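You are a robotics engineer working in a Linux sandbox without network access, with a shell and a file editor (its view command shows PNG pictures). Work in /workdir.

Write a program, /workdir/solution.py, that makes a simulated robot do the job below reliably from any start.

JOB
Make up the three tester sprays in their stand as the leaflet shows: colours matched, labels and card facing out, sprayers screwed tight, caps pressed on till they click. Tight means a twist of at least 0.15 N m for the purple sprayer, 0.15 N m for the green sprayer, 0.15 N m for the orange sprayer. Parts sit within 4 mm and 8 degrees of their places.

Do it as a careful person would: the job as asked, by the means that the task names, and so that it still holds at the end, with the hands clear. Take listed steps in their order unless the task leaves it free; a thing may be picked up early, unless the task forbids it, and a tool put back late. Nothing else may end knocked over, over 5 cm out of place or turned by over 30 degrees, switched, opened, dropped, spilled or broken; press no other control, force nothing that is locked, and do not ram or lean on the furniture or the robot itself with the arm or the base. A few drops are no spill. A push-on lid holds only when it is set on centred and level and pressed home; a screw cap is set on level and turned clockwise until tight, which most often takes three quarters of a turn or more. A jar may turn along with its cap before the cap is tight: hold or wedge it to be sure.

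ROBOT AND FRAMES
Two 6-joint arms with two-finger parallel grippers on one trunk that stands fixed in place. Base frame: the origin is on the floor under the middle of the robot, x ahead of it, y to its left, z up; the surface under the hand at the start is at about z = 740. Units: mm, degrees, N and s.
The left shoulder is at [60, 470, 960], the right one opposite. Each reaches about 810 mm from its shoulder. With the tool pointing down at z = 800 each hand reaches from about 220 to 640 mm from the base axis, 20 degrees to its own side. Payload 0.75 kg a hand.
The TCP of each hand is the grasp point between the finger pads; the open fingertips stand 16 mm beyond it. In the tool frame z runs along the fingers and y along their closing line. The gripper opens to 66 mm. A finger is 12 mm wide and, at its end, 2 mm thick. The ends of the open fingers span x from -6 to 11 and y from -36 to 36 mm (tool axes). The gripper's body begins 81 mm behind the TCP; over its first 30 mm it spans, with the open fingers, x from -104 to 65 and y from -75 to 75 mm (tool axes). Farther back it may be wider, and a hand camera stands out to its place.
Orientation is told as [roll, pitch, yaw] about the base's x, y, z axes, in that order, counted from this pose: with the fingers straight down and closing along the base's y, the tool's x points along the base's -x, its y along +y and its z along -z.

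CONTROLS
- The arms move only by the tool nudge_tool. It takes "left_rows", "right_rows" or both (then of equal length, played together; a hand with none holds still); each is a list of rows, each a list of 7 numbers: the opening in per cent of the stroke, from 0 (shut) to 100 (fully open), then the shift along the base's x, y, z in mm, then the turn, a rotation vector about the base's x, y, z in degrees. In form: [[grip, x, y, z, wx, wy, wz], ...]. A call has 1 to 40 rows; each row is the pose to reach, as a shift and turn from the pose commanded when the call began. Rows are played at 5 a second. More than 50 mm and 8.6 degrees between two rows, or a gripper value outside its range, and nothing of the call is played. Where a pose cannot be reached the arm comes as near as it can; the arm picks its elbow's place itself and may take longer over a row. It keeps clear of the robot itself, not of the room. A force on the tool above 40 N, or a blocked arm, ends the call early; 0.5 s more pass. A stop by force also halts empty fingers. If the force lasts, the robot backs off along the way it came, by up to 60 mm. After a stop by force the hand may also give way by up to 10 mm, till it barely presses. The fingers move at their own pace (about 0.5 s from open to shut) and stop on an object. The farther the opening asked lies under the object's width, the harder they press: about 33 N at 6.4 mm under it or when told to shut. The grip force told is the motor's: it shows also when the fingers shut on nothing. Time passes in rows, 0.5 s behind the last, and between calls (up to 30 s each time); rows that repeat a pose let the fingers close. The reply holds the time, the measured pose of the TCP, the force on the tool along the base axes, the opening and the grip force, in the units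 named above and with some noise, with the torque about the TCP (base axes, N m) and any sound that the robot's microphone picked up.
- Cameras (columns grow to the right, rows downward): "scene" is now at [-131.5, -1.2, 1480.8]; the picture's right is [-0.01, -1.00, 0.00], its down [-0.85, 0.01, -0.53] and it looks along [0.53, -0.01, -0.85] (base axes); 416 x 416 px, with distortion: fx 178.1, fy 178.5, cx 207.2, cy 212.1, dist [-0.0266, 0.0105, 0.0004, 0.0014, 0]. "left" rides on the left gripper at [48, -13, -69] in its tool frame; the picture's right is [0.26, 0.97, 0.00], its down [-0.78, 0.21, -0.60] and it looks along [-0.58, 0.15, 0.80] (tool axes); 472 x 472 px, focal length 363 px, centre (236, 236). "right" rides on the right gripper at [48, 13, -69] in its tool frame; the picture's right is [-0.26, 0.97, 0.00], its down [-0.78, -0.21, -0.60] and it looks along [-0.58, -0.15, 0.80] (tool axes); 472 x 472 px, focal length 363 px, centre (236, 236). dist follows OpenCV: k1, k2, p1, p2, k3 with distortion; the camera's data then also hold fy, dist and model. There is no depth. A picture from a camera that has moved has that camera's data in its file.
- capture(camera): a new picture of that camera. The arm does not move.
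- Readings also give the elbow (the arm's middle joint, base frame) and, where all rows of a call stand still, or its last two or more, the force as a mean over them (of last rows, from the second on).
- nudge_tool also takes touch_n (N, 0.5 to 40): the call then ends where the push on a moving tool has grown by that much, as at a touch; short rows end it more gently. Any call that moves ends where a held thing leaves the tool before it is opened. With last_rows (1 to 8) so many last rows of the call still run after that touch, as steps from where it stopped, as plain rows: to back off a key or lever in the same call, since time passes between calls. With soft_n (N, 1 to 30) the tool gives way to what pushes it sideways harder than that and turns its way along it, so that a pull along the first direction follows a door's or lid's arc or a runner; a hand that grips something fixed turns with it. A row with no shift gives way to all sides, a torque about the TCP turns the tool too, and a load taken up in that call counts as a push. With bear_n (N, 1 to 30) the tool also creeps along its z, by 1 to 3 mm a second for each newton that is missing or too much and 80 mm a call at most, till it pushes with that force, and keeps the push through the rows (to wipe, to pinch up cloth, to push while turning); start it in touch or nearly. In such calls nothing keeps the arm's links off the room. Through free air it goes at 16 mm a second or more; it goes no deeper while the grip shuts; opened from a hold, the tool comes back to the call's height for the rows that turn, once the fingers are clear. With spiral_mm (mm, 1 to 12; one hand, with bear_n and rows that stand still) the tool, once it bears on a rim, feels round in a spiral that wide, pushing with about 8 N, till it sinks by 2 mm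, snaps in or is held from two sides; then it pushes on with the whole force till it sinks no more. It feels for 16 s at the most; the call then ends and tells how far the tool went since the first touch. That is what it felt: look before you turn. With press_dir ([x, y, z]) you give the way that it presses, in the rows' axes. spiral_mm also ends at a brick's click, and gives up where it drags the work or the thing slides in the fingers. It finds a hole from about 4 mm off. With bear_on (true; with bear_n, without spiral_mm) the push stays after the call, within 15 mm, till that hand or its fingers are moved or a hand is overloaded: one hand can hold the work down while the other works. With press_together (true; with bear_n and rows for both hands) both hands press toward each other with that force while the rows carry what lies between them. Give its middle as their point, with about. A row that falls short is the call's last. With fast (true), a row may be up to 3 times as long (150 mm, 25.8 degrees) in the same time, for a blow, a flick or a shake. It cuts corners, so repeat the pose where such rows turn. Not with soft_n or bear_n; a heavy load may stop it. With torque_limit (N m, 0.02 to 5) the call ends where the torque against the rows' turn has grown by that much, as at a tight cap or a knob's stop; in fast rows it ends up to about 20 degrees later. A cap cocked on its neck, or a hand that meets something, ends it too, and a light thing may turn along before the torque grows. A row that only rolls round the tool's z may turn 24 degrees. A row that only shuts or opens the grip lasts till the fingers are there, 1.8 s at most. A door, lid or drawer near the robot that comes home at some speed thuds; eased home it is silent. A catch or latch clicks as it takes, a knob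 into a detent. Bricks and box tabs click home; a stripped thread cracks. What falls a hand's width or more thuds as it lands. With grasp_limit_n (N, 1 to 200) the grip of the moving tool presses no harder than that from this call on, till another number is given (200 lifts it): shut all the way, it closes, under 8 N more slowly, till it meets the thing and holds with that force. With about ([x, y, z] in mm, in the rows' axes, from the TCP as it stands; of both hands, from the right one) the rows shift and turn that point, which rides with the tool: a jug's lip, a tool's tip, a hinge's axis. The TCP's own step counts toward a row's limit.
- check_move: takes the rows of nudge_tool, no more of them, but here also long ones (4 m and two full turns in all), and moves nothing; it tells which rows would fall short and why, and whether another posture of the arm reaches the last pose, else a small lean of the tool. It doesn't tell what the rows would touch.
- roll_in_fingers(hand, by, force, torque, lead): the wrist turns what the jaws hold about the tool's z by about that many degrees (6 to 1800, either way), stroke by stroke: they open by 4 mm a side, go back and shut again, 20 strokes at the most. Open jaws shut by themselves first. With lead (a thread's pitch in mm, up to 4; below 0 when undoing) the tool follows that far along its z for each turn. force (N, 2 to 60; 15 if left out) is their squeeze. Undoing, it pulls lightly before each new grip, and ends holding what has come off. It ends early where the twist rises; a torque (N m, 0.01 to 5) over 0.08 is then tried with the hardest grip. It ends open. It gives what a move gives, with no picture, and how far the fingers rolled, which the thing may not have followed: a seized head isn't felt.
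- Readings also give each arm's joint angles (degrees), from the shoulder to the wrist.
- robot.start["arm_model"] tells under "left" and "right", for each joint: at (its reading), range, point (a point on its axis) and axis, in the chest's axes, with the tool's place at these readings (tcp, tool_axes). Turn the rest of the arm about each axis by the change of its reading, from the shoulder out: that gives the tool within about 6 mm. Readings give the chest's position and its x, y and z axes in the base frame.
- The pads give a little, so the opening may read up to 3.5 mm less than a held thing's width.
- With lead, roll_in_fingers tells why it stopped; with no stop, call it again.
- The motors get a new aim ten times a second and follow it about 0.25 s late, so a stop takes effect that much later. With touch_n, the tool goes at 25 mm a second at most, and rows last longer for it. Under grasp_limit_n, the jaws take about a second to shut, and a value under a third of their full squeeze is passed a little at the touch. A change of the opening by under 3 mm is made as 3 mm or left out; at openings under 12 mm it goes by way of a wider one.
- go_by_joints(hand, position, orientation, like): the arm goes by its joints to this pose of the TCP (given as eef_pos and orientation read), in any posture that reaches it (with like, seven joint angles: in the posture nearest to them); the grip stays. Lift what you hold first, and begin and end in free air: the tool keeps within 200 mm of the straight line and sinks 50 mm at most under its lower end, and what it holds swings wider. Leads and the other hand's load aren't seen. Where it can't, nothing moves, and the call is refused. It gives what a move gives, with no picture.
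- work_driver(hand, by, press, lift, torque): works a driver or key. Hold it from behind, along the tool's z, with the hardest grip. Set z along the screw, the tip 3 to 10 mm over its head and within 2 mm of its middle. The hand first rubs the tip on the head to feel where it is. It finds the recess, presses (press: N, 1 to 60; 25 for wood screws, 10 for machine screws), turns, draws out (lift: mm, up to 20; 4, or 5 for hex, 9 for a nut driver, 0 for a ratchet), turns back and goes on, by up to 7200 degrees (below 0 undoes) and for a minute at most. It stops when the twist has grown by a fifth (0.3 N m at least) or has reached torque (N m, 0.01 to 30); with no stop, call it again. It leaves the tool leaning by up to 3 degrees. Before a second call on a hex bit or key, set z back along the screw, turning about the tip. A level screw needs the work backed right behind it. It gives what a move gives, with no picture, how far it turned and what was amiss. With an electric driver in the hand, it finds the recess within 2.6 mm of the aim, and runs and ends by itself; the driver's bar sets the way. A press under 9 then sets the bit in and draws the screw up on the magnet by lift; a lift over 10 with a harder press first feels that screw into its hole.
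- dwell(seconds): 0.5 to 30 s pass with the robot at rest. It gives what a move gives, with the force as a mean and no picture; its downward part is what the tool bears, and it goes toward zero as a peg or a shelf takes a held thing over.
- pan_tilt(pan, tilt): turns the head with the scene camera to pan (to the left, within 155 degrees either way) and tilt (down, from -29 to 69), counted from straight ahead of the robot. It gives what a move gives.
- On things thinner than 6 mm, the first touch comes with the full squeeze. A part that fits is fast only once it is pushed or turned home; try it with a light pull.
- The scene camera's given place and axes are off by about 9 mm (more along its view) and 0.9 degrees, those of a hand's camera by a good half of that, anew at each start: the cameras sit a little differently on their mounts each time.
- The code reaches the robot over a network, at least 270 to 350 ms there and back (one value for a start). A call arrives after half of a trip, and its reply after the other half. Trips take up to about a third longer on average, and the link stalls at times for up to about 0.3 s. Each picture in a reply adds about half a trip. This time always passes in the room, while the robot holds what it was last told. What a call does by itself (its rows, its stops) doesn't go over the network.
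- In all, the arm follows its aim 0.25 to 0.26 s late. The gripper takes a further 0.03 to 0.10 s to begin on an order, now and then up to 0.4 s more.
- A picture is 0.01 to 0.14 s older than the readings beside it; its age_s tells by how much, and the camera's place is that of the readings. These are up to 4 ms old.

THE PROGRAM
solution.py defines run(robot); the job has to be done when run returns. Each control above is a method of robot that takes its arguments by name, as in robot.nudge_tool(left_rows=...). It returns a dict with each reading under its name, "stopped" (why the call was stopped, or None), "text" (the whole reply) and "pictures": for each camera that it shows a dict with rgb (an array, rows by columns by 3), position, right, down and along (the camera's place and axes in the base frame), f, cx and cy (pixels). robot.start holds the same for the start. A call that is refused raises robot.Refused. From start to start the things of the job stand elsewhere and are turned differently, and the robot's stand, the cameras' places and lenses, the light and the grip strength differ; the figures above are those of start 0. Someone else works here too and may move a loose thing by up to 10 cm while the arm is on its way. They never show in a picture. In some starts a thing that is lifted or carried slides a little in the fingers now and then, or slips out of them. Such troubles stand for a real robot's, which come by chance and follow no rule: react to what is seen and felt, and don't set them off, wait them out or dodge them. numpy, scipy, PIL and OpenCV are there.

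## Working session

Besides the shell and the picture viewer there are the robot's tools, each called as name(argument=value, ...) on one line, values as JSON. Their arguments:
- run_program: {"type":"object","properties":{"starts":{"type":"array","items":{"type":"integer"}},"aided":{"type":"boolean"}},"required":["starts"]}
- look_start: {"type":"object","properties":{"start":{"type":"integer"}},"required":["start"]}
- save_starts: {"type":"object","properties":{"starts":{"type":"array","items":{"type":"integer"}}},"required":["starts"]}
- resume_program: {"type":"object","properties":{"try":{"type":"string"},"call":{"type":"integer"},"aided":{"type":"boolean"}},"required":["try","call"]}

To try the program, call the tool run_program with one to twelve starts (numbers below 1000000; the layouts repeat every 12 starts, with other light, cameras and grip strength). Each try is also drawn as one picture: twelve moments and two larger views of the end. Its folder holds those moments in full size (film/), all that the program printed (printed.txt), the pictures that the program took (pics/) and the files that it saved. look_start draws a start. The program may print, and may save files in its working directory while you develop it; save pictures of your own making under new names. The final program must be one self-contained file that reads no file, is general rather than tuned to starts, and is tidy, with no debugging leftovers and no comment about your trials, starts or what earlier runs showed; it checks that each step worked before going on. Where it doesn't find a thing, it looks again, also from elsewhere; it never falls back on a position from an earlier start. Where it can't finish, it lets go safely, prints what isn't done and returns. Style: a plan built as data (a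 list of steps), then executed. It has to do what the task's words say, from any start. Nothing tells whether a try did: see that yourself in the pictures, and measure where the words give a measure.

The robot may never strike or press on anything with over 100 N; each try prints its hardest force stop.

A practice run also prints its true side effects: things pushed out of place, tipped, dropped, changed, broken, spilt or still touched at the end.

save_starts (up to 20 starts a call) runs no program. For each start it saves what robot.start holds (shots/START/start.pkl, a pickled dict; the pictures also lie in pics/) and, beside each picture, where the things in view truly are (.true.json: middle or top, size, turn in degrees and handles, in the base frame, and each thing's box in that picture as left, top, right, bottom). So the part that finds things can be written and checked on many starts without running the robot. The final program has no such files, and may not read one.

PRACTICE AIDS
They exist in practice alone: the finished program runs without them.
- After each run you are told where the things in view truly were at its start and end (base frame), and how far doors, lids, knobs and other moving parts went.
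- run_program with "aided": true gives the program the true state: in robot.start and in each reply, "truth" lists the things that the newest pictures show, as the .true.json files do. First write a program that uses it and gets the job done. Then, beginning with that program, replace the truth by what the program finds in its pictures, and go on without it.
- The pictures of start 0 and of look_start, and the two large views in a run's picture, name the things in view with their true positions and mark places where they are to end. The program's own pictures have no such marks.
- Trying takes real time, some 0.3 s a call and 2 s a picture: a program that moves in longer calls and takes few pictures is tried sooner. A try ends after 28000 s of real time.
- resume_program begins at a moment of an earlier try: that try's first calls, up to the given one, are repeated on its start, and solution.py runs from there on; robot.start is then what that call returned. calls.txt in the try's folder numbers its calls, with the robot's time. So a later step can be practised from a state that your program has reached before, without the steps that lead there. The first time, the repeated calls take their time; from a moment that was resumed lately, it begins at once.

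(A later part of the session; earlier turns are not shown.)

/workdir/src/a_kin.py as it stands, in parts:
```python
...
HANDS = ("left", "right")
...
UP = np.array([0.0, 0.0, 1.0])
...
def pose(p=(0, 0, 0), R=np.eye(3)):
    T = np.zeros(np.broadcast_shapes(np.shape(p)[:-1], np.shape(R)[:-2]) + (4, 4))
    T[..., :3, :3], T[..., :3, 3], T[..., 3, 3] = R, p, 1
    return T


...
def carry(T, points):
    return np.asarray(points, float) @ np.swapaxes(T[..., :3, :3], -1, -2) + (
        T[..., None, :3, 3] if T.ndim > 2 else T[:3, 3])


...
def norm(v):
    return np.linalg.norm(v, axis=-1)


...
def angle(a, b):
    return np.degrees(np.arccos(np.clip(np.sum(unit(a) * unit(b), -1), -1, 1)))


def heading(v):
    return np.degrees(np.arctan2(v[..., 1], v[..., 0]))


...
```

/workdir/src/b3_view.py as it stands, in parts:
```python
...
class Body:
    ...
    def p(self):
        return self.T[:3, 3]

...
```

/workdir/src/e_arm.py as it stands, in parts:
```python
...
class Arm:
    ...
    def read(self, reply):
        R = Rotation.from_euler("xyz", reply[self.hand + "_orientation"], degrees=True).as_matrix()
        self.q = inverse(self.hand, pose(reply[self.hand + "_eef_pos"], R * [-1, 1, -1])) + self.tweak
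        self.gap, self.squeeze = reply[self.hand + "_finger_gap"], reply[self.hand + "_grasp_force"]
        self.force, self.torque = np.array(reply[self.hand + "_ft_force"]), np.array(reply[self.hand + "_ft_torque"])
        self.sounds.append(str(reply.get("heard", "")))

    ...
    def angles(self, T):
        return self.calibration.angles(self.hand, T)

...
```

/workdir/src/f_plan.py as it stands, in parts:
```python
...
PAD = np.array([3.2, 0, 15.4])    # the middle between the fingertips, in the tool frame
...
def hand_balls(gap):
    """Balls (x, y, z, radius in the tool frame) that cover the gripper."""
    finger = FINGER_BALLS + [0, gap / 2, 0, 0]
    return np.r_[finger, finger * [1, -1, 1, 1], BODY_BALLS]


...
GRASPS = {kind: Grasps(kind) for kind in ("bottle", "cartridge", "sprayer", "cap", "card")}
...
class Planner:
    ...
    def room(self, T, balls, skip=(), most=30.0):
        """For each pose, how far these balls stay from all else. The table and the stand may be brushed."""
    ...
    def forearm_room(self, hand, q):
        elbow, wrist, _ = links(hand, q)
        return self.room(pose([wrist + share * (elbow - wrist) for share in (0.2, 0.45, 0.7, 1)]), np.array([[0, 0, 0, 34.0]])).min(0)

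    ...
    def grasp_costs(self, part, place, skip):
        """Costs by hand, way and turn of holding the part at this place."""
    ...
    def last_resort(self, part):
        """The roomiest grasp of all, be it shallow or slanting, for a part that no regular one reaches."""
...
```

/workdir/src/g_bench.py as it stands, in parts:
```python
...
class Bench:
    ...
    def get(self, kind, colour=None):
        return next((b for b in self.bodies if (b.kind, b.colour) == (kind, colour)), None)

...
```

```bash
cd /workdir; cat src/a_kin.py | sed -n 1,140p; grep "==" runs/025_start103/out.txt | head -14
```

```text
"""Makes up the three tester sprays in their stand.

Units are mm and degrees, in the base frame. Poses are 4 x 4 matrices.
"""
import collections
import contextlib
import functools
import itertools

import cv2
import numpy as np
from scipy import ndimage
from scipy.linalg import block_diag
from scipy.spatial import ConvexHull
from scipy.spatial.transform import Rotation

TABLE = 740.0
HANDS = ("left", "right")
COLOURS = ("purple", "green", "orange")
UP = np.array([0.0, 0.0, 1.0])


class Trouble(Exception):
    """A step did not work out."""


# ---------------------------------------------------------------- geometry

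def turn_about(axis, angle):
    """Rotation matrices about base axis 0, 1 or 2, one for each angle."""
    angle = np.radians(angle)
    i, j = (axis + 1) % 3, (axis + 2) % 3
    R = np.zeros(np.shape(angle) + (3, 3))
    R[..., axis, axis] = 1
    R[..., i, i] = R[..., j, j] = np.cos(angle)
    R[..., j, i] = np.sin(angle)
    R[..., i, j] = -R[..., j, i]
    return R


def rx(angle):
    return turn_about(0, angle)


def ry(angle):
    return turn_about(1, angle)


def rz(angle):
    return turn_about(2, angle)


def rot(vector):
    return Rotation.from_rotvec(vector, degrees=True).as_matrix()


def rotvec(R):
    return Rotation.from_matrix(R).as_rotvec(degrees=True)


def pose(p=(0, 0, 0), R=np.eye(3)):
    T = np.zeros(np.broadcast_shapes(np.shape(p)[:-1], np.shape(R)[:-2]) + (4, 4))
    T[..., :3, :3], T[..., :3, 3], T[..., 3, 3] = R, p, 1
    return T


def inv(T):
    return np.linalg.inv(T)


def carry(T, points):
    return np.asarray(points, float) @ np.swapaxes(T[..., :3, :3], -1, -2) + (
        T[..., None, :3, 3] if T.ndim > 2 else T[:3, 3])


def shifted(T, by):
    return pose(by) @ T


def nudged(T, twist):
    """T shifted, and turned about its own origin, along the outer axes."""
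    return pose(T[:3, 3] + twist[:3], rot(twist[3:]) @ T[:3, :3])


def offset(T, origin):
    """The twist that nudges origin into T."""
    turn = T[..., :3, :3] @ np.swapaxes(origin[..., :3, :3], -1, -2)
    return np.concatenate([T[..., :3, 3] - origin[..., :3, 3], rotvec(turn)], -1)


def norm(v):
    return np.linalg.norm(v, axis=-1)


def unit(v):
    return np.asarray(v, float) / np.maximum(norm(v), 1e-9)[..., None]


def angle(a, b):
    return np.degrees(np.arccos(np.clip(np.sum(unit(a) * unit(b), -1), -1, 1)))


def heading(v):
    return np.degrees(np.arctan2(v[..., 1], v[..., 0]))


def wrap(a):
    return (a + 180) % 360 - 180


def along(axis):
    """The least rotation that takes z to this axis."""
    return rz(heading(axis)) @ ry(angle(axis, UP)) @ rz(-heading(axis))


# -------------------------------------------------------------- kinematics

SHOULDER = {"left": np.array([60.0, 470, 960]), "right": np.array([60.0, -470, 960])}
SIDE = {"left": -1, "right": 1}
UPPER_ARM, CRANK, FOREARM, HAND = 305.85, 11.23, 300.0, 199.75
JOINT_LOW = np.array([-150.0, -90, 21, -165, 10, -170])
JOINT_HIGH = np.array([150.0, 71.5, 165, 165, 121, 170])
MOUNT = {h: pose([47.82, 12.75 * s, -69.65], rz(14.83 * s) @ ry(-36.62) @ rz(90)) for h, s in SIDE.items()}


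def links(hand, q):
    """Elbow, wrist and tool pose at the joint angles q."""
    waist, shoulder, elbow, roll, pitch, spin = np.moveaxis(np.asarray(q, float), -1, 0)
    e = SHOULDER[hand] + (rz(waist) @ ry(shoulder + CRANK))[..., 2] * UPPER_ARM
    forearm = rz(waist) @ ry(shoulder + elbow)
    w = e + forearm[..., 2] * FOREARM
    R = forearm @ rz(roll) @ ry(pitch) @ rz(spin)
    return e, w, pose(w + R[..., 2] * HAND, R)


def forward(hand, q):
    return links(hand, q)[2]


def inverse(hand, T):
== 64 survey t=117
== 98 place bottle 0 t=201
== 125 recovered t=252
== 182 place bottle 2 t=396
== 392 recovered t=1049
== 396 recovered t=1055
== 400 recovered t=1061
== 404 recovered t=1067
== 442 place cartridge 0 t=1130
== 455 recovered t=1160
== 490 place cartridge 2 t=1216
== 503 recovered t=1246
== 507 recovered t=1251
== 511 recovered t=1256
```

```bash
cd /workdir; cat src/d_find.py
```

```text
# ---------------------------------------------------------- finding things

BENCH_LOW, BENCH_HIGH = np.array([170.0, -680]), np.array([860.0, 380])
ON_TABLE = (4, 4, 0.7, 0.3, 0.3, 6)
ANYHOW = (3, 3, 3, 8, 8, 8)
WIDE = (12, 8, 5, 3, 2, 2)    # pixels that successive rounds of a fit search


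def sweep(views, z, cell):
    """The edges that the views agree on in the level plane at z, as complex numbers of twice their angle."""
    size = ((BENCH_HIGH - BENCH_LOW) / cell).astype(int)
    plane = np.array([[cell, 0, BENCH_LOW[0]], [0, cell, BENCH_LOW[1]], [0, 0, z]])
    total, count = np.zeros(size[::-1], np.complex64), np.zeros(size[::-1], np.float32)
    for view in views:
        camera = view.T[:3, :3].T @ (plane - np.outer(view.eye, UP))
        warp = np.array([[view.f, 0, view.centre[0]], [0, view.f, view.centre[1]], [0, 0, 1]]) @ camera
        flat, weight = (cv2.warpPerspective(image, warp, tuple(size), flags=cv2.INTER_LINEAR | cv2.WARP_INVERSE_MAP)
                        for image in (view.channels[GREY] / np.float32(1000), view.clear.astype(np.float32)))
        depth = np.add.outer(camera[2, 1] * np.arange(size[1]), camera[2, 0] * np.arange(size[0])) + camera[2, 2]
        weight = cv2.erode(weight, None) * np.clip((520 - depth) / 200, 0, 1).astype(np.float32) * (depth > 0)
        slope = cv2.Sobel(flat, -1, 1, 0) + 1j * cv2.Sobel(flat, -1, 0, 1)
        total += weight * slope ** 2 / (abs(slope) ** 2 + 0.2 ** 2)
        count += weight
    return total / (count + 1)


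def outline_places(views, shape, levels, yaws, cell=1.5, most=1):
    """Where on the table the shape's edges at these levels show best: a list of (score, pose)."""
    fields, best, turns = [sweep(views, TABLE + level, cell) for level in levels], 0, 0
    for yaw in yaws:
        score = 0
        for level, field in zip(levels, fields):
            edges = shape.edges[(abs(shape.edges[:, 2] - level) < 0.1) & (shape.edges[:, 5] == 0)]
            half = int(norm(edges[:, :2]).max() / cell) + 2
            kernel = np.zeros((2 * half + 1,) * 2, np.complex64)
            column, row = (edges[:, :3] @ rz(yaw).T / cell + half).round().astype(int).T[:2]
            np.add.at(kernel, (row, column), -np.exp(2j * np.radians(heading(edges[:, 3:6]) + yaw)) / len(edges))
            score += sum(cv2.filter2D(part(field).copy(), -1, part(kernel).copy()) for part in (np.real, np.imag))
        best, turns = np.maximum(best, score / len(levels)), np.where(score / len(levels) > best, yaw, turns)
    peaks = np.argwhere((best == ndimage.maximum_filter(best, int(40 / cell))) & (best > 0))
    places = [(best[r, c], pose([*BENCH_LOW + cell * np.array([c, r]), TABLE], rz(turns[r, c]))) for r, c in peaks]
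    return sorted(places, key=lambda place: -place[0])[:most]


def hue_shares(views, points, facing, bodies):
    """For each view that faces the points, the share of them that shows in each hue."""
    shares = np.zeros((len(views), RED + 1))
    for view, share in zip(views, shares):
        if angle(view.eye - points.mean(0), facing) < 80:
            hues = view.pick(view.hues, view.project(points))[view.shows(points, bodies)]
            share += np.bincount(hues, minlength=RED + 1) / len(points)
    return shares


def face_points(x, ys, zs):
    return np.array(list(itertools.product([x], np.linspace(*ys, 6), np.linspace(*zs, 4))))


def read_pockets(views, stand, bodies):
    """The colour of each pocket's label."""
    shares = [hue_shares(views, carry(stand.T, face_points(-29, (y - 20, y + 20), (11, 23))), -stand.T[:3, 0], bodies).sum(0)
              for y in POCKET_YS]
    return max(itertools.permutations(range(3)), key=lambda order: sum(s[c] for s, c in zip(shares, order)))


def read_label(views, bottle, bodies):
    """Gives the bottle its colour and turn if a face shows a label with white round it, and tells whether one does."""
    evidence = np.zeros((4, 3))
    turned = bottle.T @ pose(R=rz(np.arange(4) * 90.0))
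    places = carry(turned, face_points(-21, (-15, 15), (29, 61)))
    margins = carry(turned, np.r_[face_points(-21, (-12, 12), (6, 18)), face_points(-14, (-10, 10), (73, 80))])
    for view in views:
        shown = view.shows(places.reshape(-1, 3), [b for b in bodies if b is not bottle]).reshape(4, -1)
        shown = shown * np.clip(4 * np.sum(unit(view.eye - places.mean(1)) * -turned[:, :3, 0], 1) - 0.5, 0, 1)[:, None]
        tints, round_it = (view.pick(view.tints, view.project(points)) for points in (places, margins))
        for colour in range(3):
            plain = ((round_it == colour) & view.frames(view.project(margins))).mean(1) < 0.2
            evidence[:, colour] += plain * (shown * ((tints == colour) - 0.3)).mean(1)
    face, colour = np.unravel_index(evidence.argmax(), evidence.shape)
    if evidence.max() > 0.15:
        bottle.T, bottle.colour, bottle.shape = turned[face], int(colour), SHAPES["bottle", colour]
    return evidence.max() > 0.15


def unexplained(view, colour, bodies):
    """Masks of a colour's pixels, and of the pixels that no known thing of that colour accounts for."""
    fresh = view.clear.copy()
    for body in bodies:
        if colour in body.shape.edges[:, 6]:
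            edges = body.shape.edges[body.shape.edges[:, 6] == colour]
            points = carry(body.T, edges[:, :3])
            if ((points - view.eye) @ view.T[:3, 2]).min() > 10 and view.shows(points, [body], body.shape).any():
                hull = cv2.convexHull(view.project(points).round().astype(np.int32))
                cv2.fillConvexPoly(fresh, hull, 0)
                cv2.polylines(fresh, [hull], True, 0, 5)
    return (view.hues == colour) & (fresh > 0), fresh > 0


def colour_spots(views, masks, bodies):
    """Places where blobs of several views meet, the best attested first."""
    blobs = []
    for k, (view, (mask, _)) in enumerate(zip(views, masks)):
        closed = cv2.morphologyEx(mask.astype(np.uint8), cv2.MORPH_CLOSE, np.ones((5, 5)))
        _, _, stats, centres = cv2.connectedComponentsWithStats(closed)
        blobs += [(k, area / view.f ** 2, *view.eye, *view.rays(centre))
                  for area, centre in zip(stats[1:, 4], centres[1:]) if area > 40]
    blobs = np.reshape(blobs, (-1, 8))
    a, b = (blobs[k] for k in np.nonzero(blobs[:, :1] < blobs[:, 0]))
    base, cosine = b[:, 2:5] - a[:, 2:5], np.sum(a[:, 5:] * b[:, 5:], 1)
    on_a, on_b = np.sum(base * a[:, 5:], 1), np.sum(base * b[:, 5:], 1)
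    far_a, far_b = np.array([on_a - cosine * on_b, cosine * on_a - on_b]) / np.maximum(1 - cosine ** 2, 1e-6)
    p, q = a[:, 2:5] + far_a[:, None] * a[:, 5:], b[:, 2:5] + far_b[:, None] * b[:, 5:]
    areas, points = np.array([a[:, 1] * far_a ** 2, b[:, 1] * far_b ** 2]), (p + q) / 2
    points = points[(norm(p - q) < 10) & (cosine < 0.992) & (np.minimum(far_a, far_b) > 50) & (areas.min(0) > 120)
                    & (areas.max(0) < 2600) & (abs(points[:, 2] - TABLE - 75) < 75)
                    & (points[:, :2] > BENCH_LOW).all(1) & (points[:, :2] < BENCH_HIGH).all(1)]
    spots = []
    while len(points):
        near = norm(points[:, None] - points) < 7
        spot = points[near[near.sum(1).argmax()]].mean(0)
        points = points[norm(points - spot) > 14]
        ball = spot + 5 * np.r_[np.eye(3), -np.eye(3)]
        shown = np.array([v.pick(m[0], v.project(ball)).mean() for v, m in zip(views, masks)
                          if v.pick(m[1], v.project(ball)).all() and v.shows(spot[None], bodies).all()])
        if (shown > 0.3).sum() >= 2 and shown.mean() > 0.4:
            spots.append(spot)
    return spots


class Silhouettes:
    """Rays of the nearest views round a spot, and which of them show the colour."""

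    def __init__(self, views, masks, bodies, spot):
        origins, rays, coloured = [], [], []
        grid = np.stack(np.meshgrid(*[np.linspace(-33, 33, 25)] * 2), -1).reshape(-1, 2)
        for view, (mask, fresh) in sorted(zip(views, masks), key=lambda pair: norm(pair[0].eye - spot)):
            points = spot + grid @ along(view.eye - spot)[:, :2].T
            pixels = view.project(points)
            keep = view.pick(fresh, pixels) & (norm(grid) < 34)
            if len(rays) < 6 and view.pick(mask, pixels)[norm(grid) < 10].mean() > 0.25:
                keep[keep] = view.shows(points[keep], bodies)
                origins.append(points[keep] - spot)
                rays.append(unit(points[keep] - view.eye))
                coloured.append(view.pick(mask, pixels[keep]))
        self.spot = spot
        self.origins, self.rays = (np.concatenate(x + [np.zeros((0, 3))]).astype(np.float32) for x in (origins, rays))
        self.coloured = np.concatenate(coloured + [np.zeros(0, bool)])

    def overlap(self, shape, places, axes):
        """Intersection over union with the coloured part of a round shape, for each of its poses."""
        places, axes = (places - self.spot).astype(np.float32), axes.astype(np.float32)
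        height = axes @ self.origins.T - np.sum(places * axes, 1)[:, None]
        climb = axes @ self.rays.T + np.float32(1e-7)
        A = np.maximum(1 - climb ** 2, np.float32(1e-6))
        mid = (places @ self.rays.T - np.sum(self.origins * self.rays, 1) + height * climb) / A
        passing = (np.sum(self.origins ** 2, 1) - 2 * places @ self.origins.T + np.sum(places ** 2, 1)[:, None]
                   - height ** 2) / A - mid ** 2
        first = {True: np.float32(np.inf), False: np.float32(np.inf)}
        for _, _, radius, low, high, channel in shape.limbs:
            half = np.sqrt(np.maximum(radius ** 2 / A - passing, 0))
            ends = (low - height) / climb, (high - height) / climb
            enter, leave = np.maximum(mid - half, np.minimum(*ends)), np.minimum(mid + half, np.maximum(*ends))
            first[channel == GREY] = np.minimum(first[channel == GREY], np.where(enter < leave, enter, np.inf))
        painted = first[False] < first[True]
        return (painted & self.coloured).sum(1) / np.maximum((painted | self.coloured).sum(1), 1)

    def best_pose(self, shape):
        """The overlap and the pose that a random search ends with."""
        rng = np.random.default_rng(0)
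        axes = unit(np.r_[[UP] * 3, rng.normal(size=(90, 3)), rz(np.arange(0, 360, 20.0))[..., 0]])
        centres = self.spot + np.outer(np.r_[6, 12, np.zeros(len(axes) - 2)], UP)
        for shift, turn in ((2.5, 0.25), (1.6, 0.16), (1.0, 0.1), (0.6, 0.05), (0, 0)):
            scores = self.overlap(shape, centres - shape.waist * axes, axes)
            best = np.argsort(-scores)[:5]
            spread = np.r_[0, np.ones(13)][:, None, None]
            centres = (centres[best] + spread * shift * rng.normal(size=(14, 5, 3))).reshape(-1, 3)
            axes = unit(axes[best] + spread * turn * rng.normal(size=(14, 5, 3))).reshape(-1, 3)
        return scores.max(), pose(centres[0] - shape.waist * axes[0], along(axes[0]))


def end_for_end(part):
    """The round part turned over, with its coloured part in the same place."""
    return part.at(part.T @ pose(2 * part.shape.waist * UP, rx(180)))


def looks_reversed(views, cap, bodies):
    """Whether the views show the cap's dark hollow at the end that is taken for its top, or none at the other."""
    votes, around = 0.0, rz(np.arange(0, 360, 20.0))[..., 0]
    for view, (height, side) in itertools.product(views, ((0, -1), (25, 1))):
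        inner, rim = (carry(cap.T, around * radius + height * UP) for radius in (5, 11.5))
        facing = side * unit(view.eye - inner.mean(0)) @ cap.axis
        if facing > 0.2 and view.shows(inner, [b for b in bodies if b is not cap]).all():
            light = view.rgb.max(2)
            within, without = (view.pick(light, view.project(points)) for points in (inner, rim))
            dimmed = 1 - np.median(within) / (1 + np.percentile(without, 70))
            votes += side * facing * np.clip(dimmed - 0.52, -0.2, 0.2) / norm(view.eye - cap.p)
    return votes > 0 if votes else cap.axis[2] < -0.5


def guess_round_parts(views, colour, kinds, bodies):
    """What the views may show of these kinds and this colour besides the known bodies: (merit, part), best first."""
    masks = [unexplained(v, colour, bodies) for v in views]
    guesses = []
    for spot in colour_spots(views, masks, bodies)[:25]:
        silhouettes = Silhouettes(views, masks, bodies, spot)
        for kind in kinds:
            overlap, T = silhouettes.best_pose(SHAPES[kind, colour])
            part = Body(kind, colour, T)
            if overlap > 0.62:
                ways = [part] if kind == "cap" else [part, end_for_end(part)]
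                guesses += [(overlap + fit(way, views, bodies, ANYHOW), way) for way in ways]
    best = []
    for merit, part in sorted(guesses, key=lambda guess: -guess[0]):
        if all(part.kind != b.kind and b.shape.distance(carry(inv(b.T), [part.core]))[0] > 3 for _, b in best):
            best.append((merit, end_for_end(part) if part.kind == "cap" and looks_reversed(views, part, bodies) else part))
    return best


def find_fixture(views, kind, level, yaws, bodies):
    """The best fitting thing of this kind that stands on the table, and how well it fits."""
    found = [Body(kind, None, T) for _, T in outline_places(views, SHAPES[kind, None], [level], yaws, most=5)]
    scores = [fit(body, views, bodies, ON_TABLE) for body in found]
    return found[np.argmax(scores)], max(scores)


def find_card(views, bodies):
    """The card in its foot: how well the two fit, the foot and the card."""
    found = []
    for outline, T in outline_places(views, SHAPES["foot", None], (2.8, 24), np.arange(0, 180, 4.0), most=4):
        foot = Body("foot", None, T)
        merit = outline + fit(foot, views, bodies, ON_TABLE, WIDE[1:])
        for card in (Body("card", None, foot.T @ pose(FOOT_FLOOR * UP, rz(turn))) for turn in (0, 180)):
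            score = fit(card, views, bodies + [foot], (1, 2, 1, 0.5, 3, 1))
            red = hue_shares(views, carry(card.T, face_points(-1, (-45, 45), (30, 52))), -card.T[:3, 0], bodies)[:, RED]
            found.append((merit + score + min(red.max(), 0.3), foot, card))
    return max(found, key=lambda entry: entry[0])


def standing_bottles(views):
    """Poses at which the views may show an upright bottle."""
    places = outline_places(views, SHAPES["bottle", None], [NECK_TOP], [0], cell=1.0, most=8)
    return [T @ pose(R=rz(turn)) for score, T in places for turn in (0, 30, 60) if score > 0.36]


def lying_outline(middles, eye, yaw):
    """For bottles that lie at these places: points of the outline seen from eye, and its normals there."""
    ahead, aside, rays = rz(yaw)[:, 0], rz(yaw)[:, 1], unit(middles - eye)
    lines = [(ahead, side, (-26, -17, -8, 0, 8, 17, 26), [0, 12.3, 12.3], 8.7) for side in (-1, 1)]
    lines += [(ahead, side, (47, 54), [0, 0, 0], 11.3) for side in (-1, 1)]
    lines += [(across, 0, (-10, 0, 10), [26.3, 12.3, 12.3], 8.7) for across in (aside, UP)]
    for way, side, stops, halves, radius in lines:
        normals = unit(np.cross(way, rays))
        normals *= side or -np.sign(normals @ ahead)[:, None]
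        touch = middles + radius * normals + (np.sign((normals @ rz(yaw)).round(6)) * halves) @ rz(yaw).T
        yield touch + np.multiply.outer(stops, way)[:, None], normals


def lying_bottles(views, bodies, cell=4.0):
    """Poses at which the views may show a bottle on its side."""
    grid = np.stack(np.meshgrid(*map(np.arange, BENCH_LOW, BENCH_HIGH, (cell, cell)), [TABLE + 21]), -1)[:, :, 0]
    yaws, count = np.arange(0, 360, 9.0), np.zeros(grid.shape[:2])
    scores = np.zeros((len(yaws), *count.shape), np.float32)
    for view in views:
        grey, bare = view.channels[GREY] / np.float32(1000), cv2.erode(view.bare(bodies, 1), np.ones((7, 7)))
        slope = cv2.Sobel(grey, -1, 1, 0) + 1j * cv2.Sobel(grey, -1, 0, 1)
        field = ndimage.gaussian_filter(bare * slope ** 2 / (abs(slope) ** 2 + 0.12 ** 2), 2)
        seen = (view.pick(bare, view.project(grid)) > 0) & (norm(grid - view.eye) < 430)
        count += seen
        for yaw, score in zip(yaws, scores):
            for points, normals in lying_outline(grid[seen], view.eye, yaw):
                turn = unit(normals @ view.T[:3, :2]) @ [1, -1j]
                score[seen] += (view.pick(field, view.project(points)).sum(0) * turn ** 2).real
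    best = scores.max(0) / (count + 1) * (count > 1)
    peaks = np.argwhere((best == ndimage.maximum_filter(best, 5)) & (best > 0))
    return [pose(grid[r, c], rz(yaws[scores[:, r, c].argmax()] + turn) @ ry(90)) @ pose(-35 * UP)
            for r, c in sorted(peaks, key=lambda peak: -best[tuple(peak)])[:8] for turn in (0, 180)]


def find_bottles(views, bodies, places):
    """The bottles that the views show at some of these poses: (score, bottle), best first, with the labels not yet read."""
    bottles = [Body("bottle", None, T) for T in places]
    bottles = [bottle for bottle in bottles if all(b.shape.distance(carry(inv(b.T), [bottle.core]))[0] > 12 for b in bodies)]
    scores = [fit(bottle, views, bodies, (3, 3, 0.7, 0.3, 0.3, 15), WIDE[1:]) for bottle in bottles]
    found = []
    for score, bottle in sorted(zip(scores, bottles), key=lambda pair: -pair[0]):
        if all(norm(b.core - bottle.core) > 36 for _, b in found):
            found.append((score, bottle))
    return found


class Clutter:
    """The distance to what is no part of the job: the leaflet, and any ground that is not seen to be bare."""
    LOW, CELL, SIZE = np.array([100.0, -760, TABLE]), 10.0, (90, 152, 45)

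    def __init__(self, views, cloud, bodies):
        cells = self.LOW + self.CELL * np.moveaxis(np.indices(self.SIZE), 0, -1)
        depth, aside = self.leaflet(cloud, cells)
        filled = (np.maximum(depth, aside) < 0) & (cells[..., 2] < TABLE + 290)
        bold, unseen = self.ground(views, cells[:, :, 2:7], bodies)
        apart = np.min([b.shape.distance(carry(inv(b.T), cells[:, :, 2].reshape(-1, 3))) for b in bodies], 0).reshape(self.SIZE[:2])
        bold = ndimage.binary_opening(bold.all(2) & (np.minimum(np.maximum(depth, aside)[:, :, 2], apart) > 30), np.ones((2, 2)))
        unseen = ndimage.binary_opening(unseen[:, :, :3].all(2), np.ones((5, 5)))
        heights = np.maximum.reduce([150 * ndimage.binary_dilation(bold), 110 * (cells[:, :, 0, 0] < 170),
                                     unseen * np.where(cells[:, :, 0, 0] > 620, 330, 150 * (cells[:, :, 0, 0] > 300))])
        filled |= cells[..., 2] < TABLE + heights[..., None]
        self.field = ndimage.distance_transform_edt(~filled, self.CELL) - self.CELL / 2

    @staticmethod
    def ground(views, cells, bodies):
        """Which cells look dark or vivid from nearly everywhere, and which are in no picture."""
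        votes, seen, framed = np.zeros((3,) + cells.shape[:-1])
        for view in views:
            pixels, bare = view.project(cells), view.bare(bodies, 4)
            framed += view.pick(view.clear, pixels)
            seen += view.pick(bare, pixels)
            votes += view.pick(bare * cv2.morphologyEx(bare * view.bold, cv2.MORPH_CLOSE, np.ones((33, 33))), pixels)
        return (votes >= 2) & (votes > 0.65 * seen), framed == 0

    @staticmethod
    def leaflet(cloud, cells):
        """How far the cells lie before the leaning A3 board that bears most features, and beside it."""
        cloud = cloud[cloud[:, 2] > TABLE + 15]
        picks = cloud[np.random.default_rng(0).integers(len(cloud), size=(600, 3))]
        normals = unit(np.cross(picks[:, 1] - picks[:, 0], picks[:, 2] - picks[:, 0]))
        on = (abs(np.einsum("kni,ki->kn", cloud - picks[:, :1], normals)) < 3) & (abs(abs(normals[:, 2:]) - 0.4) < 0.25)
        points = cloud[on[on.sum(1).argmax()]]
        middle = points.mean(0)
        normal = np.linalg.svd(points - middle)[2][2]
        normal *= np.sign(normal[2])
        rightward = unit(np.cross(UP, normal))
        spread, across = np.sort((points - middle) @ rightward), (cells - middle) @ rightward
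        margin = np.percentile(max(np.split(spread, np.flatnonzero(np.diff(spread) > 45) + 1), key=len), 1)
        return (cells - middle) @ normal, abs(across - margin - 198) - 222

    def distance(self, points):
        return ndimage.map_coordinates(self.field, ((points - self.LOW) / self.CELL).T, order=1, mode="nearest")
```

```bash
cd /workdir; cat > t.py <<'EOF'
import sys;sys.argv=['x','see']
exec(open('dev/dry.py').read().split("if __name__=='__main__':\n  for st")[0])
for run,calls in (('025_start103',(64,98)),('025_start102',(64,97))):
  for call in calls:
    j=load(run,call);P=j.planner
    b=max((b for b in j.bodies if b.kind=='bottle'),key=lambda b:b.p[0])
    c=P.grasp_costs(b,b.T,[b]);c0=P.grasp_costs(b,b.T,None)
    print(run,call,b,b.p,'with',c.min((1,2)),np.isfinite(c).sum((1,2)),'table only',c0.min((1,2)),np.isfinite(c0).sum((1,2)))
    G=GRASPS['bottle']
    for h in (0,1):
        for k in np.argsort(c0[h,:,0])[:4]:
            if np.isfinite(c0[h,k,0]):
                T=b.T@G.poses[k,0];q=j.calibration.angles(HANDS[h],T)
                print('  ',HANDS[h],G.widths[k],'h',carry(G.poses[k,0],PAD)[2].round(),'lean',angle(T[:3,2],-UP).round(),'az',heading(T[:3,2]).round(),'q',q.round(),'room',[P.room(T@pose(-x*UP),hand_balls(G.widths[k]+9),[b],14).round(1) for x in(0,18,36)],'fore',P.forearm_room(HANDS[h],q).round(1))
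    leg=P.last_resort(b);T=b.T@leg.first;print('  LR',leg.cost,leg.hand,'h',carry(leg.first,PAD)[2].round(),'lean',angle(T[:3,2],-UP).round(),'az',heading(T[:3,2]).round(),'slant',90-angle(T[:3,1],UP),j.calibration.angles(leg.hand,T).round())
EOF
python3 t.py; sed -n 140,175p src/a_kin.py
```

```text
025_start103 64 green bottle [638.27 -11.39 740.01] with [inf inf] [0 0] table only [4.85 2.69] [12 22]
   left 22.0 h 81.0 lean 49.0 az -47.0 q [ -37.   68.   32.  -16.   32. -163.] room [np.float64(-9.7), np.float64(-14.6), np.float64(-4.4)] fore 30.0
   left 22.0 h 84.0 lean 79.0 az -32.0 q [ -42.   66.   56.  150.   25. -157.] room [np.float64(-5.5), np.float64(-3.8), np.float64(-3.1)] fore 30.0
   left 22.0 h 81.0 lean 49.0 az -32.0 q [-41.  69.  32.  13.  33. 160.] room [np.float64(-4.8), np.float64(-4.8), np.float64(0.7)] fore 30.0
   left 22.0 h 83.0 lean 69.0 az -32.0 q [-42.  64.  54. 122.  14.  51.] room [np.float64(-4.5), np.float64(-3.6), np.float64(-3.2)] fore 30.0
   right 22.0 h 81.0 lean 50.0 az 44.0 q [ 38.  63.  42.  11.  26. -13.] room [np.float64(-5.2), np.float64(-3.5), np.float64(0.6)] fore 30.0
   right 22.0 h 81.0 lean 49.0 az 29.0 q [ 42.  64.  41. -21.  28.  29.] room [np.float64(-3.9), np.float64(-1.4), np.float64(0.3)] fore 30.0
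   right 22.0 h 81.0 lean 49.0 az 29.0 q [  42.   63.   44.  -22.   26. -150.] room [np.float64(-4.5), np.float64(-2.6), np.float64(0.7)] fore 30.0
   right 22.0 h 82.0 lean 60.0 az 59.0 q [ 33.  64.  47.  62.  26. -72.] room [np.float64(-15.3), np.float64(-7.1), np.float64(-2.9)] fore 30.0
  LR 3.684914863814573 right h 87.0 lean 43.0 az 44.0 slant 17.842265084987474 [38. 68. 28.  5. 42. 19.]
025_start103 98 green bottle [638.27 -11.39 740.01] with [inf inf] [0 0] table only [4.85 2.69] [12 22]
   left 22.0 h 81.0 lean 49.0 az -47.0 q [ -37.   68.   32.  -16.   32. -163.] room [np.float64(-9.7), np.float64(-14.6), np.float64(-4.4)] fore 30.0
   left 22.0 h 84.0 lean 79.0 az -32.0 q [ -42.   66.   56.  150.   25. -157.] room [np.float64(-22.0), np.float64(-11.9), np.float64(-5.4)] fore 30.0
   left 22.0 h 81.0 lean 49.0 az -32.0 q [-41.  69.  32.  13.  33. 160.] room [np.float64(-4.8), np.float64(-4.8), np.float64(0.7)] fore 30.0
   left 22.0 h 83.0 lean 69.0 az -32.0 q [-42.  64.  54. 122.  14.  51.] room [np.float64(-9.5), np.float64(-10.2), np.float64(-8.6)] fore 30.0
   right 22.0 h 81.0 lean 50.0 az 44.0 q [ 38.  63.  42.  11.  26. -13.] room [np.float64(-5.2), np.float64(-3.5), np.float64(0.6)] fore 30.0
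   right 22.0 h 81.0 lean 49.0 az 29.0 q [ 42.  64.  41. -21.  28.  29.] room [np.float64(-3.9), np.float64(-1.4), np.float64(0.3)] fore 30.0
   right 22.0 h 81.0 lean 49.0 az 29.0 q [  42.   63.   44.  -22.   26. -150.] room [np.float64(-4.5), np.float64(-2.6), np.float64(0.7)] fore 30.0
   right 22.0 h 82.0 lean 60.0 az 59.0 q [ 33.  64.  47.  62.  26. -72.] room [np.float64(-15.3), np.float64(-7.1), np.float64(-2.9)] fore 30.0
  LR 3.684914863814573 right h 87.0 lean 43.0 az 44.0 slant 17.842265084987474 [38. 68. 28.  5. 42. 19.]
025_start102 64 bottle [767.93 275.91 739.73] with [inf inf] [0 0] table only [2.58  inf] [29  0]
   left 22.0 h 81.0 lean 50.0 az -20.0 q [-13.  62.  45. -15.  27.  17.] room [np.float64(-11.3), np.float64(-10.6), np.float64(-20.4)] fore 30.0
   left 22.0 h 81.0 lean 50.0 az -5.0 q [-17.  63.  43.  19.  30. -26.] room [np.float64(-11.2), np.float64(-7.1), np.float64(-11.1)] fore 30.0
   left 22.0 h 81.0 lean 50.0 az -5.0 q [-17.  62.  46.  21.  28. 152.] room [np.float64(-19.0), np.float64(-10.1), np.float64(-8.3)] fore 30.0
   left 22.0 h 82.0 lean 60.0 az -35.0 q [ -8.  63.  49. -68.  28.  79.] room [np.float64(-22.0), np.float64(-23.0), np.float64(-23.0)] fore 30.0
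  LR 2.0300428728914235 left h 87.0 lean 47.0 az 9.0 slant 7.637352269138731 [-20.  69.  27.  30.  48. -33.]
025_start102 97 bottle [767.93 275.91 739.73] with [inf inf] [0 0] table only [2.58  inf] [29  0]
   left 22.0 h 81.0 lean 50.0 az -20.0 q [-13.  62.  45. -15.  27.  17.] room [np.float64(-11.3), np.float64(-10.6), np.float64(-20.4)] fore 30.0
   left 22.0 h 81.0 lean 50.0 az -5.0 q [-17.  63.  43.  19.  30. -26.] room [np.float64(-11.2), np.float64(-7.1), np.float64(-11.1)] fore 30.0
   left 22.0 h 81.0 lean 50.0 az -5.0 q [-17.  62.  46.  21.  28. 152.] room [np.float64(-19.0), np.float64(-10.1), np.float64(-8.3)] fore 30.0
   left 22.0 h 82.0 lean 60.0 az -35.0 q [ -8.  63.  49. -68.  28.  79.] room [np.float64(-22.0), np.float64(-23.0), np.float64(-23.0)] fore 30.0
  LR 2.0300428728914235 left h 87.0 lean 47.0 az 9.0 slant 7.637352269138731 [-20.  69.  27.  30.  48. -33.]
def inverse(hand, T):
    """Joint angles for tool poses; out of reach, the elbow comes out straight."""
    w = T[..., :3, 3] - T[..., :3, 2] * HAND - SHOULDER[hand]
    d = norm(w)
    u, v = (np.degrees(np.arccos(np.clip((a * a + d * d - b * b) / (2 * a * d), -1, 1)))
            for a, b in ((UPPER_ARM, FOREARM), (FOREARM, UPPER_ARM)))
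    waist, shoulder, elbow = heading(w), angle(w, UP) - u - CRANK, u + v + CRANK
    M = np.swapaxes(rz(waist) @ ry(shoulder + elbow), -1, -2) @ T[..., :3, :3]
    spin = np.degrees(np.arctan2(M[..., 2, 1], -M[..., 2, 0]))
    return np.stack([waist, shoulder, elbow, heading(M[..., 2]), angle(M[..., 2], UP), spin], -1)


def leeway(q):
    """Degrees left to the nearest joint limit."""
    return np.minimum(q - JOINT_LOW, JOINT_HIGH - q).min(-1)


def jacobian(hand, q, rider=np.eye(4)):
    """The twist of a frame that rides on the tool, for one degree of each joint."""
    return offset(forward(hand, q + 0.01 * np.eye(6)) @ rider, forward(hand, q) @ rider).T / 0.01


def aim_camera(hand, eye, target, spin):
    """The tool pose whose camera looks from eye at target."""
    ahead = unit(np.subtract(target, eye))
    out = rz(heading(np.subtract(eye, SHOULDER[hand])) + spin)[:, 0]
    down = unit(out - ahead * (out @ ahead))
    return pose(eye, np.transpose([np.cross(down, ahead), down, ahead])) @ inv(MOUNT[hand])
```

```bash
cd /workdir; python3 - <<'EOF'
import pickle,glob,numpy as np,re
for f in sorted(glob.glob('/workdir/runs/019_start*/log.pkl')+glob.glob('/workdir/runs/020_start*/log.pkl')+glob.glob('/workdir/runs/025_start*/log.pkl')):
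    L=pickle.load(open(f,'rb'))['log']
    for i,(n,k,r,t) in enumerate(L):
        if 'left the tool' in (r.get('stopped') or ''):
            h='left' if 'left_rows' in k else 'right'
            def tt(j):
                d={}
                for x in range(max(j-12,0),j+1):
                    for t in L[x][2].get('truth') or []: d[t['name']]=t
                return d
            a,b=tt(i-1),tt(i+3)
            o=[f"{n} {a[n]['centre']} t{a[n]['tilt']:.0f} -> {b[n]['centre']} t{b[n]['tilt']:.0f}" for n in a if n in b and 'centre' in a[n] and np.linalg.norm(np.subtract(a[n]['centre'],b[n]['centre']))>10]
            g=[j for j in range(i) if L[j][1].get('grasp_limit_n',200)<200][-1]
            print(f.split('/')[-2],i,'t',round(r['clock']),'since grip',i-g,round(r['clock']-L[g][2]['clock'],1),'gap',L[g][2][h+'_finger_gap'],'g',L[g][2][h+'_grasp_force'],r['stopped'][8:18],len(k[h+'_rows']),np.round(r[h+'_eef_pos']),o)
EOF
```

```text
019_start73 79 t 179 since grip 6 11.7 gap 2.5 g 20.4 in row 1 ( 2 [ 290. -191.  765.] ['orange sprayer [284.0, -178.0, 760.0] t90 -> [249.0, -107.0, 756.0] t90']
019_start73 140 t 300 since grip 1 2.2 gap 20.9 g 19.1 in row 5 ( 5 [451. 230. 882.] ['lime tester bottle [454.0, 222.0, 786.0] t0 -> [435.0, 309.0, 760.0] t90']
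019_start74 164 t 335 since grip 3 6.6 gap 20.9 g 19.8 in row 12  25 [382.  -8. 916.] ['lime tester bottle [307.0, -2.0, 831.0] t0 -> [405.0, 63.0, 760.0] t90', 'orange spray cap [372.0, 45.0, 752.0] t0 -> [293.0, 100.0, 752.0] t0']
019_start76 776 t 1391 since grip 6 10.9 gap 29.2 g 22.6 in row 1 ( 5 [502. -49. 860.] ['green sprayer [488.0, -61.0, 821.0] t11 -> [499.0, -59.0, 820.0] t1']
019_start76 924 t 1692 since grip 6 13.0 gap 29.5 g 22.8 in row 5 ( 5 [ 505. -134.  854.] ['orange sprayer [499.0, -135.0, 820.0] t1 -> [487.0, -131.0, 823.0] t12']Traceback (most recent call last):
  File "<stdin>", line 15, in <module>
KeyError: 'right_rows'
```

```bash
cd /workdir; for s in 96 97 98 99 100 104 106; do python3 dev/sm.py 025_start$s | cut -c1-900 | tr '\n' ' ' | cut -c1-1500; echo; echo; done
```

```text
/025_start96 [64]pbott:l30 [68]suspect purple sprayer TRUE m4 [105]locate purple sprayer score=0.56 [105]gbott:l40 slid1 slid1     !! the left arm cannot reach there.  slid1 slid1 m6 [158]obott:l10 m4 [186]obott:r10 slid1 slid1 m4 [218]gbott:l40 slid1 slid1 m4 [255]pcart:r40 m4 [292]gcart:r20 m4 [331]ocart:l40 m4 [368]ocart:r10 m4 [410]pspra:r50 m8 T29[0.06,0.05,0.46,0.37] r-0.38 [557]gspra:r70 m6 T32[0.05,0.04,0.32,0.5] r0.43 [690]ospra:r70 m6 T33[0.05,0.42,0.24,0.54] r0.47 [826]pcap:l30 m4 snap [876]gcap:r20 m4 snap [927]ocap:r10 m4 ap0.48 snap [979]card:r40 m4 


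/025_start97 [64]ospra:r110 m4 [94]pbott:l30 slid1 m4 [131]gbott:l40     !! the left arm stopped in row 5 (left hand): the held thing left the tool; the commanded pose is now the measured one.  [144]lost green bottle score=0.35 [158]locate green bottle score=0.40 [158]obott:l20 slid1 [173]suspect orange sprayer TRUE slid1 m4 [201]locate orange sprayer score=0.66 [201]obott:r10 m4 [235]gbott:l20 slid1     !! the left arm stopped in row 12 (left hand): the held thing left the tool; the commanded pose is now the measured one.  [249]lost green bottle score=0.25 [263]locate green bottle score=0.08 [273]spotted bottle [280]locate green bottle score=0.71 [280]gbott:r40 [283]suspect purple cartridge TRUE [283]suspect orange sprayer TRUE slid1 slid1     !! the right arm cannot reach there.  slid1 slid1 slid1 m8lo0.41 [353]locate orange sprayer score=0.33 [366]spotted orange sprayer TRUE [372]locate orange sprayer score=0.66 [378]locate purple cartridge score=0.01 [387]spotted purple cartridge TRUE [395]locate purple cartridge score=0.71 [395]gbott:r20 slid1 slid1 m4 [434]pcart:l70 m4 [471]gcart:r20 m4 [512]ocart:r10 m4 [552]pspra:r110 m4p0.45 [591]locate purple sprayer score=0.58 [591]pspra:r50 m10 T30[0.06,0.23,0.43,0.37] r-0.51 [748]gspra:r120 m4 [783]gspra:r50 m6 T30[0.04,0.35,0.23,0.48] r-0.47 [915]ospra:l90 m4 [944]ospra:r60 m6 T33[0.08,0.33,0.21,0.41] r-0.83 [1079]pcap:r30 m4 snap [1134]gcap:l40 m4 snap [1183]ocap:r10 m4 snap [1232]card:r40 m4 


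/025_start98 [64]pbott:l10 slid1 slid1 m4 [94]pbott:l30     !! the fingers missed the purple bottle.  [118]locate purple bottle score=0.06 [127]spotted bottle [133]locate purple bottle score=0.64 [141]bcost:l20 m4 [175]identified green bottle TRUE [175]gbott:l10 slid1 m4 [204]gbott:r20 m4 [239]obott:l0 m4 [271]obott:r20 m4 [308]pbott:l30 m4 [345]pcart:r30 m4 [383]gcart:r30 m4 [415]ocart:r10 m4 [454]pspra:r60 m10 T29[0.09,0.02,0.5,0.41] r0.06 [615]gspra:r50 m6 T37[0.14,0.32,0.09,0.35] r-1.27 [762]ospra:r60 m6 T32[0.03,0.06,0.4,0.33] r-1.39 [898]pcap:l30 m4 snap [951]gcap:r30 m4 snap [1006]ocap:r10 m4p0.54 snap [1056]card:r40 m4 


/025_start99 [64]gspra:r100 m4 [92]pbott:r20 m4 [143]bcost:l40 slid1     !! the left arm fell short.  [190]locate bottle score=0.51 [190]obott:r0 slid1 slid1 m4 [242]bcost:l10 ap0.43 slid1 slid1 m4 [277]identified green bottle TRUE [277]gbott:l20 m4 [309]gbott:r10 m4 [348]pcart:l30 m4 [388]gcart:r10 m4 [429]ocart:r0 m4 [470]pspra:r80 m6 T33[0.06,0.33,0.23,0.44] r-0.19 [608]gspra:l50 m10 T32[0.03,0.07,0.41,0.32] r-0.01 [774]ospra:r130 m4 [803]ospra:r50 m6 T32[0.07,0.05,0.39,0.28] r-0.04 [928]pcap:l30 m4 snap [983]gcap:r10 m4 snap [1034]ocap:r30 m4 snap [1085]card:r20 m4 


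025_start100 [64]ospra:r110 m4 [94]pbott:l20 m4 [131]gbott:l30 m4 [165]gbott:r20 m4 [205]identified orange bottle TRUE [205]obott:l30 m4 [239]obott:r20 slid1 slid1 m4lo0.31 [275]pcart:l20 m4 [313]gcart:r10     !! the right arm did not get there.  [323]ocart:r90 m4 [360]gcart:r10     !! the right arm did not get there.  [370]gcart:r10     !! the right arm did not get there.  [388]locate green cartridge score=0.68 [388]gcart:r10 m4 [426]pspra:r70 m6 T33[0.06,0.16,0.33,0.3] r-0.74 [561]gspra:r120 m4p0.47 [593]gspra:l60 m8 T34[0.24,0.36,0.15,0.3] r0.18 [744]ospra:r50 m8 T34[0.22,0.24,0.47,0.46] r0.27 [895]pcap:l20 m4 snap [949]gcap:l40 m4 snap [1000]ocap:l50 m4 snap [1051]card:r30 m4 


025_start104 [64]pbott:r20 m4 [100]gbott:l170 [100]obott:l20 m4 [133]gbott:l50 slid1 m4 [166]gbott:r10 m4 [204]obott:r20 m4 [242]pcart:r10     !! the right arm did not get there.  [268]locate purple cartridge score=0.80 [268]gcart:r10 [273]suspect green sprayer TRUE m4 [317]locate green sprayer score=0.75 [317]ocart:r10 m4 [355]pcart:r10     !! the right arm did not get there.  [382]locate purple cartridge score=0.80 [382]pcart:r10     !! the right arm did not get there.  [409]locate purple cartridge score=0.81 [409]pcart:r10     !! the purple cartridge does not go into its place.  m25 [610]pcart:r10 m4 [644]pspra:r90 m6 T32[0.04,0.05,0.46,0.31] r0.01 [773]gspra:r70 m6 T32[0.03,0.1,0.35,-0.05] r0.06 [907]ospra:r80 m4 [938]ospra:r70     !! the right arm stopped in row 6 (right hand): the held thing left the tool; the commanded pose is now the measured one.  [951]lost orange sprayer score=0.21 [965]locate orange sprayer score=0.08 [974]spotted orange sprayer TRUE [980]locate orange sprayer score=0.67 [980]ospra:r60 m6 T34[0.2,0.45,0.17,0.38] r0.97 [1111]pcap:r0 m4 snap [1163]gcap:r0 m4 snap [1211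]ocap:r0 m4 snap [1258]card:r0 m6 


025_start106 [64]pbott:l20 m4 [99]gbott:l30 slid1     !! the left arm cannot reach there.  [138]locate green bottle score=0.36 [138]obott:r20 [160]suspect green sprayer TRUE m4 [181]locate green sprayer score=0.74 [181]gbott:r20 ap0.29     !! the green bottle is not as it was.  [199]locate green bottle score=0.37 [199]gbott:r20 ap0.29     !! the green bottle is not as it was.  [218]locate green bottle score=0.42 [218]gbott:r20 ap0.30     !! the green bottle is not as it was.  [237]locate green bottle score=0.41 [237]gbott:r20 ap0.41 slid1 m4 [274]pcart:r30 m4 [312]gcart:r10 m4 [351]ocart:r10 m4 [391]pspra:r60 m6 T32[0.08,0.07,0.38,0.33] r-0.42 [521]gspra:r100 m4p0.08 [561]locate green sprayer score=0.12 [570]spotted green sprayer TRUE [576]locate green sprayer score=0.68 [576]gspra:r60 m6 T34[0.34,0.26,0.12,0.36] r-0.17 [708]ospra:r80 m6 T32[0.05,0.04,0.3,0.26] r-0.02 [835]pcap:r20 m4 snap [888]gcap:r10 m4 snap [939]ocap:l50 m4 snap [987]card:r30 m4 
```

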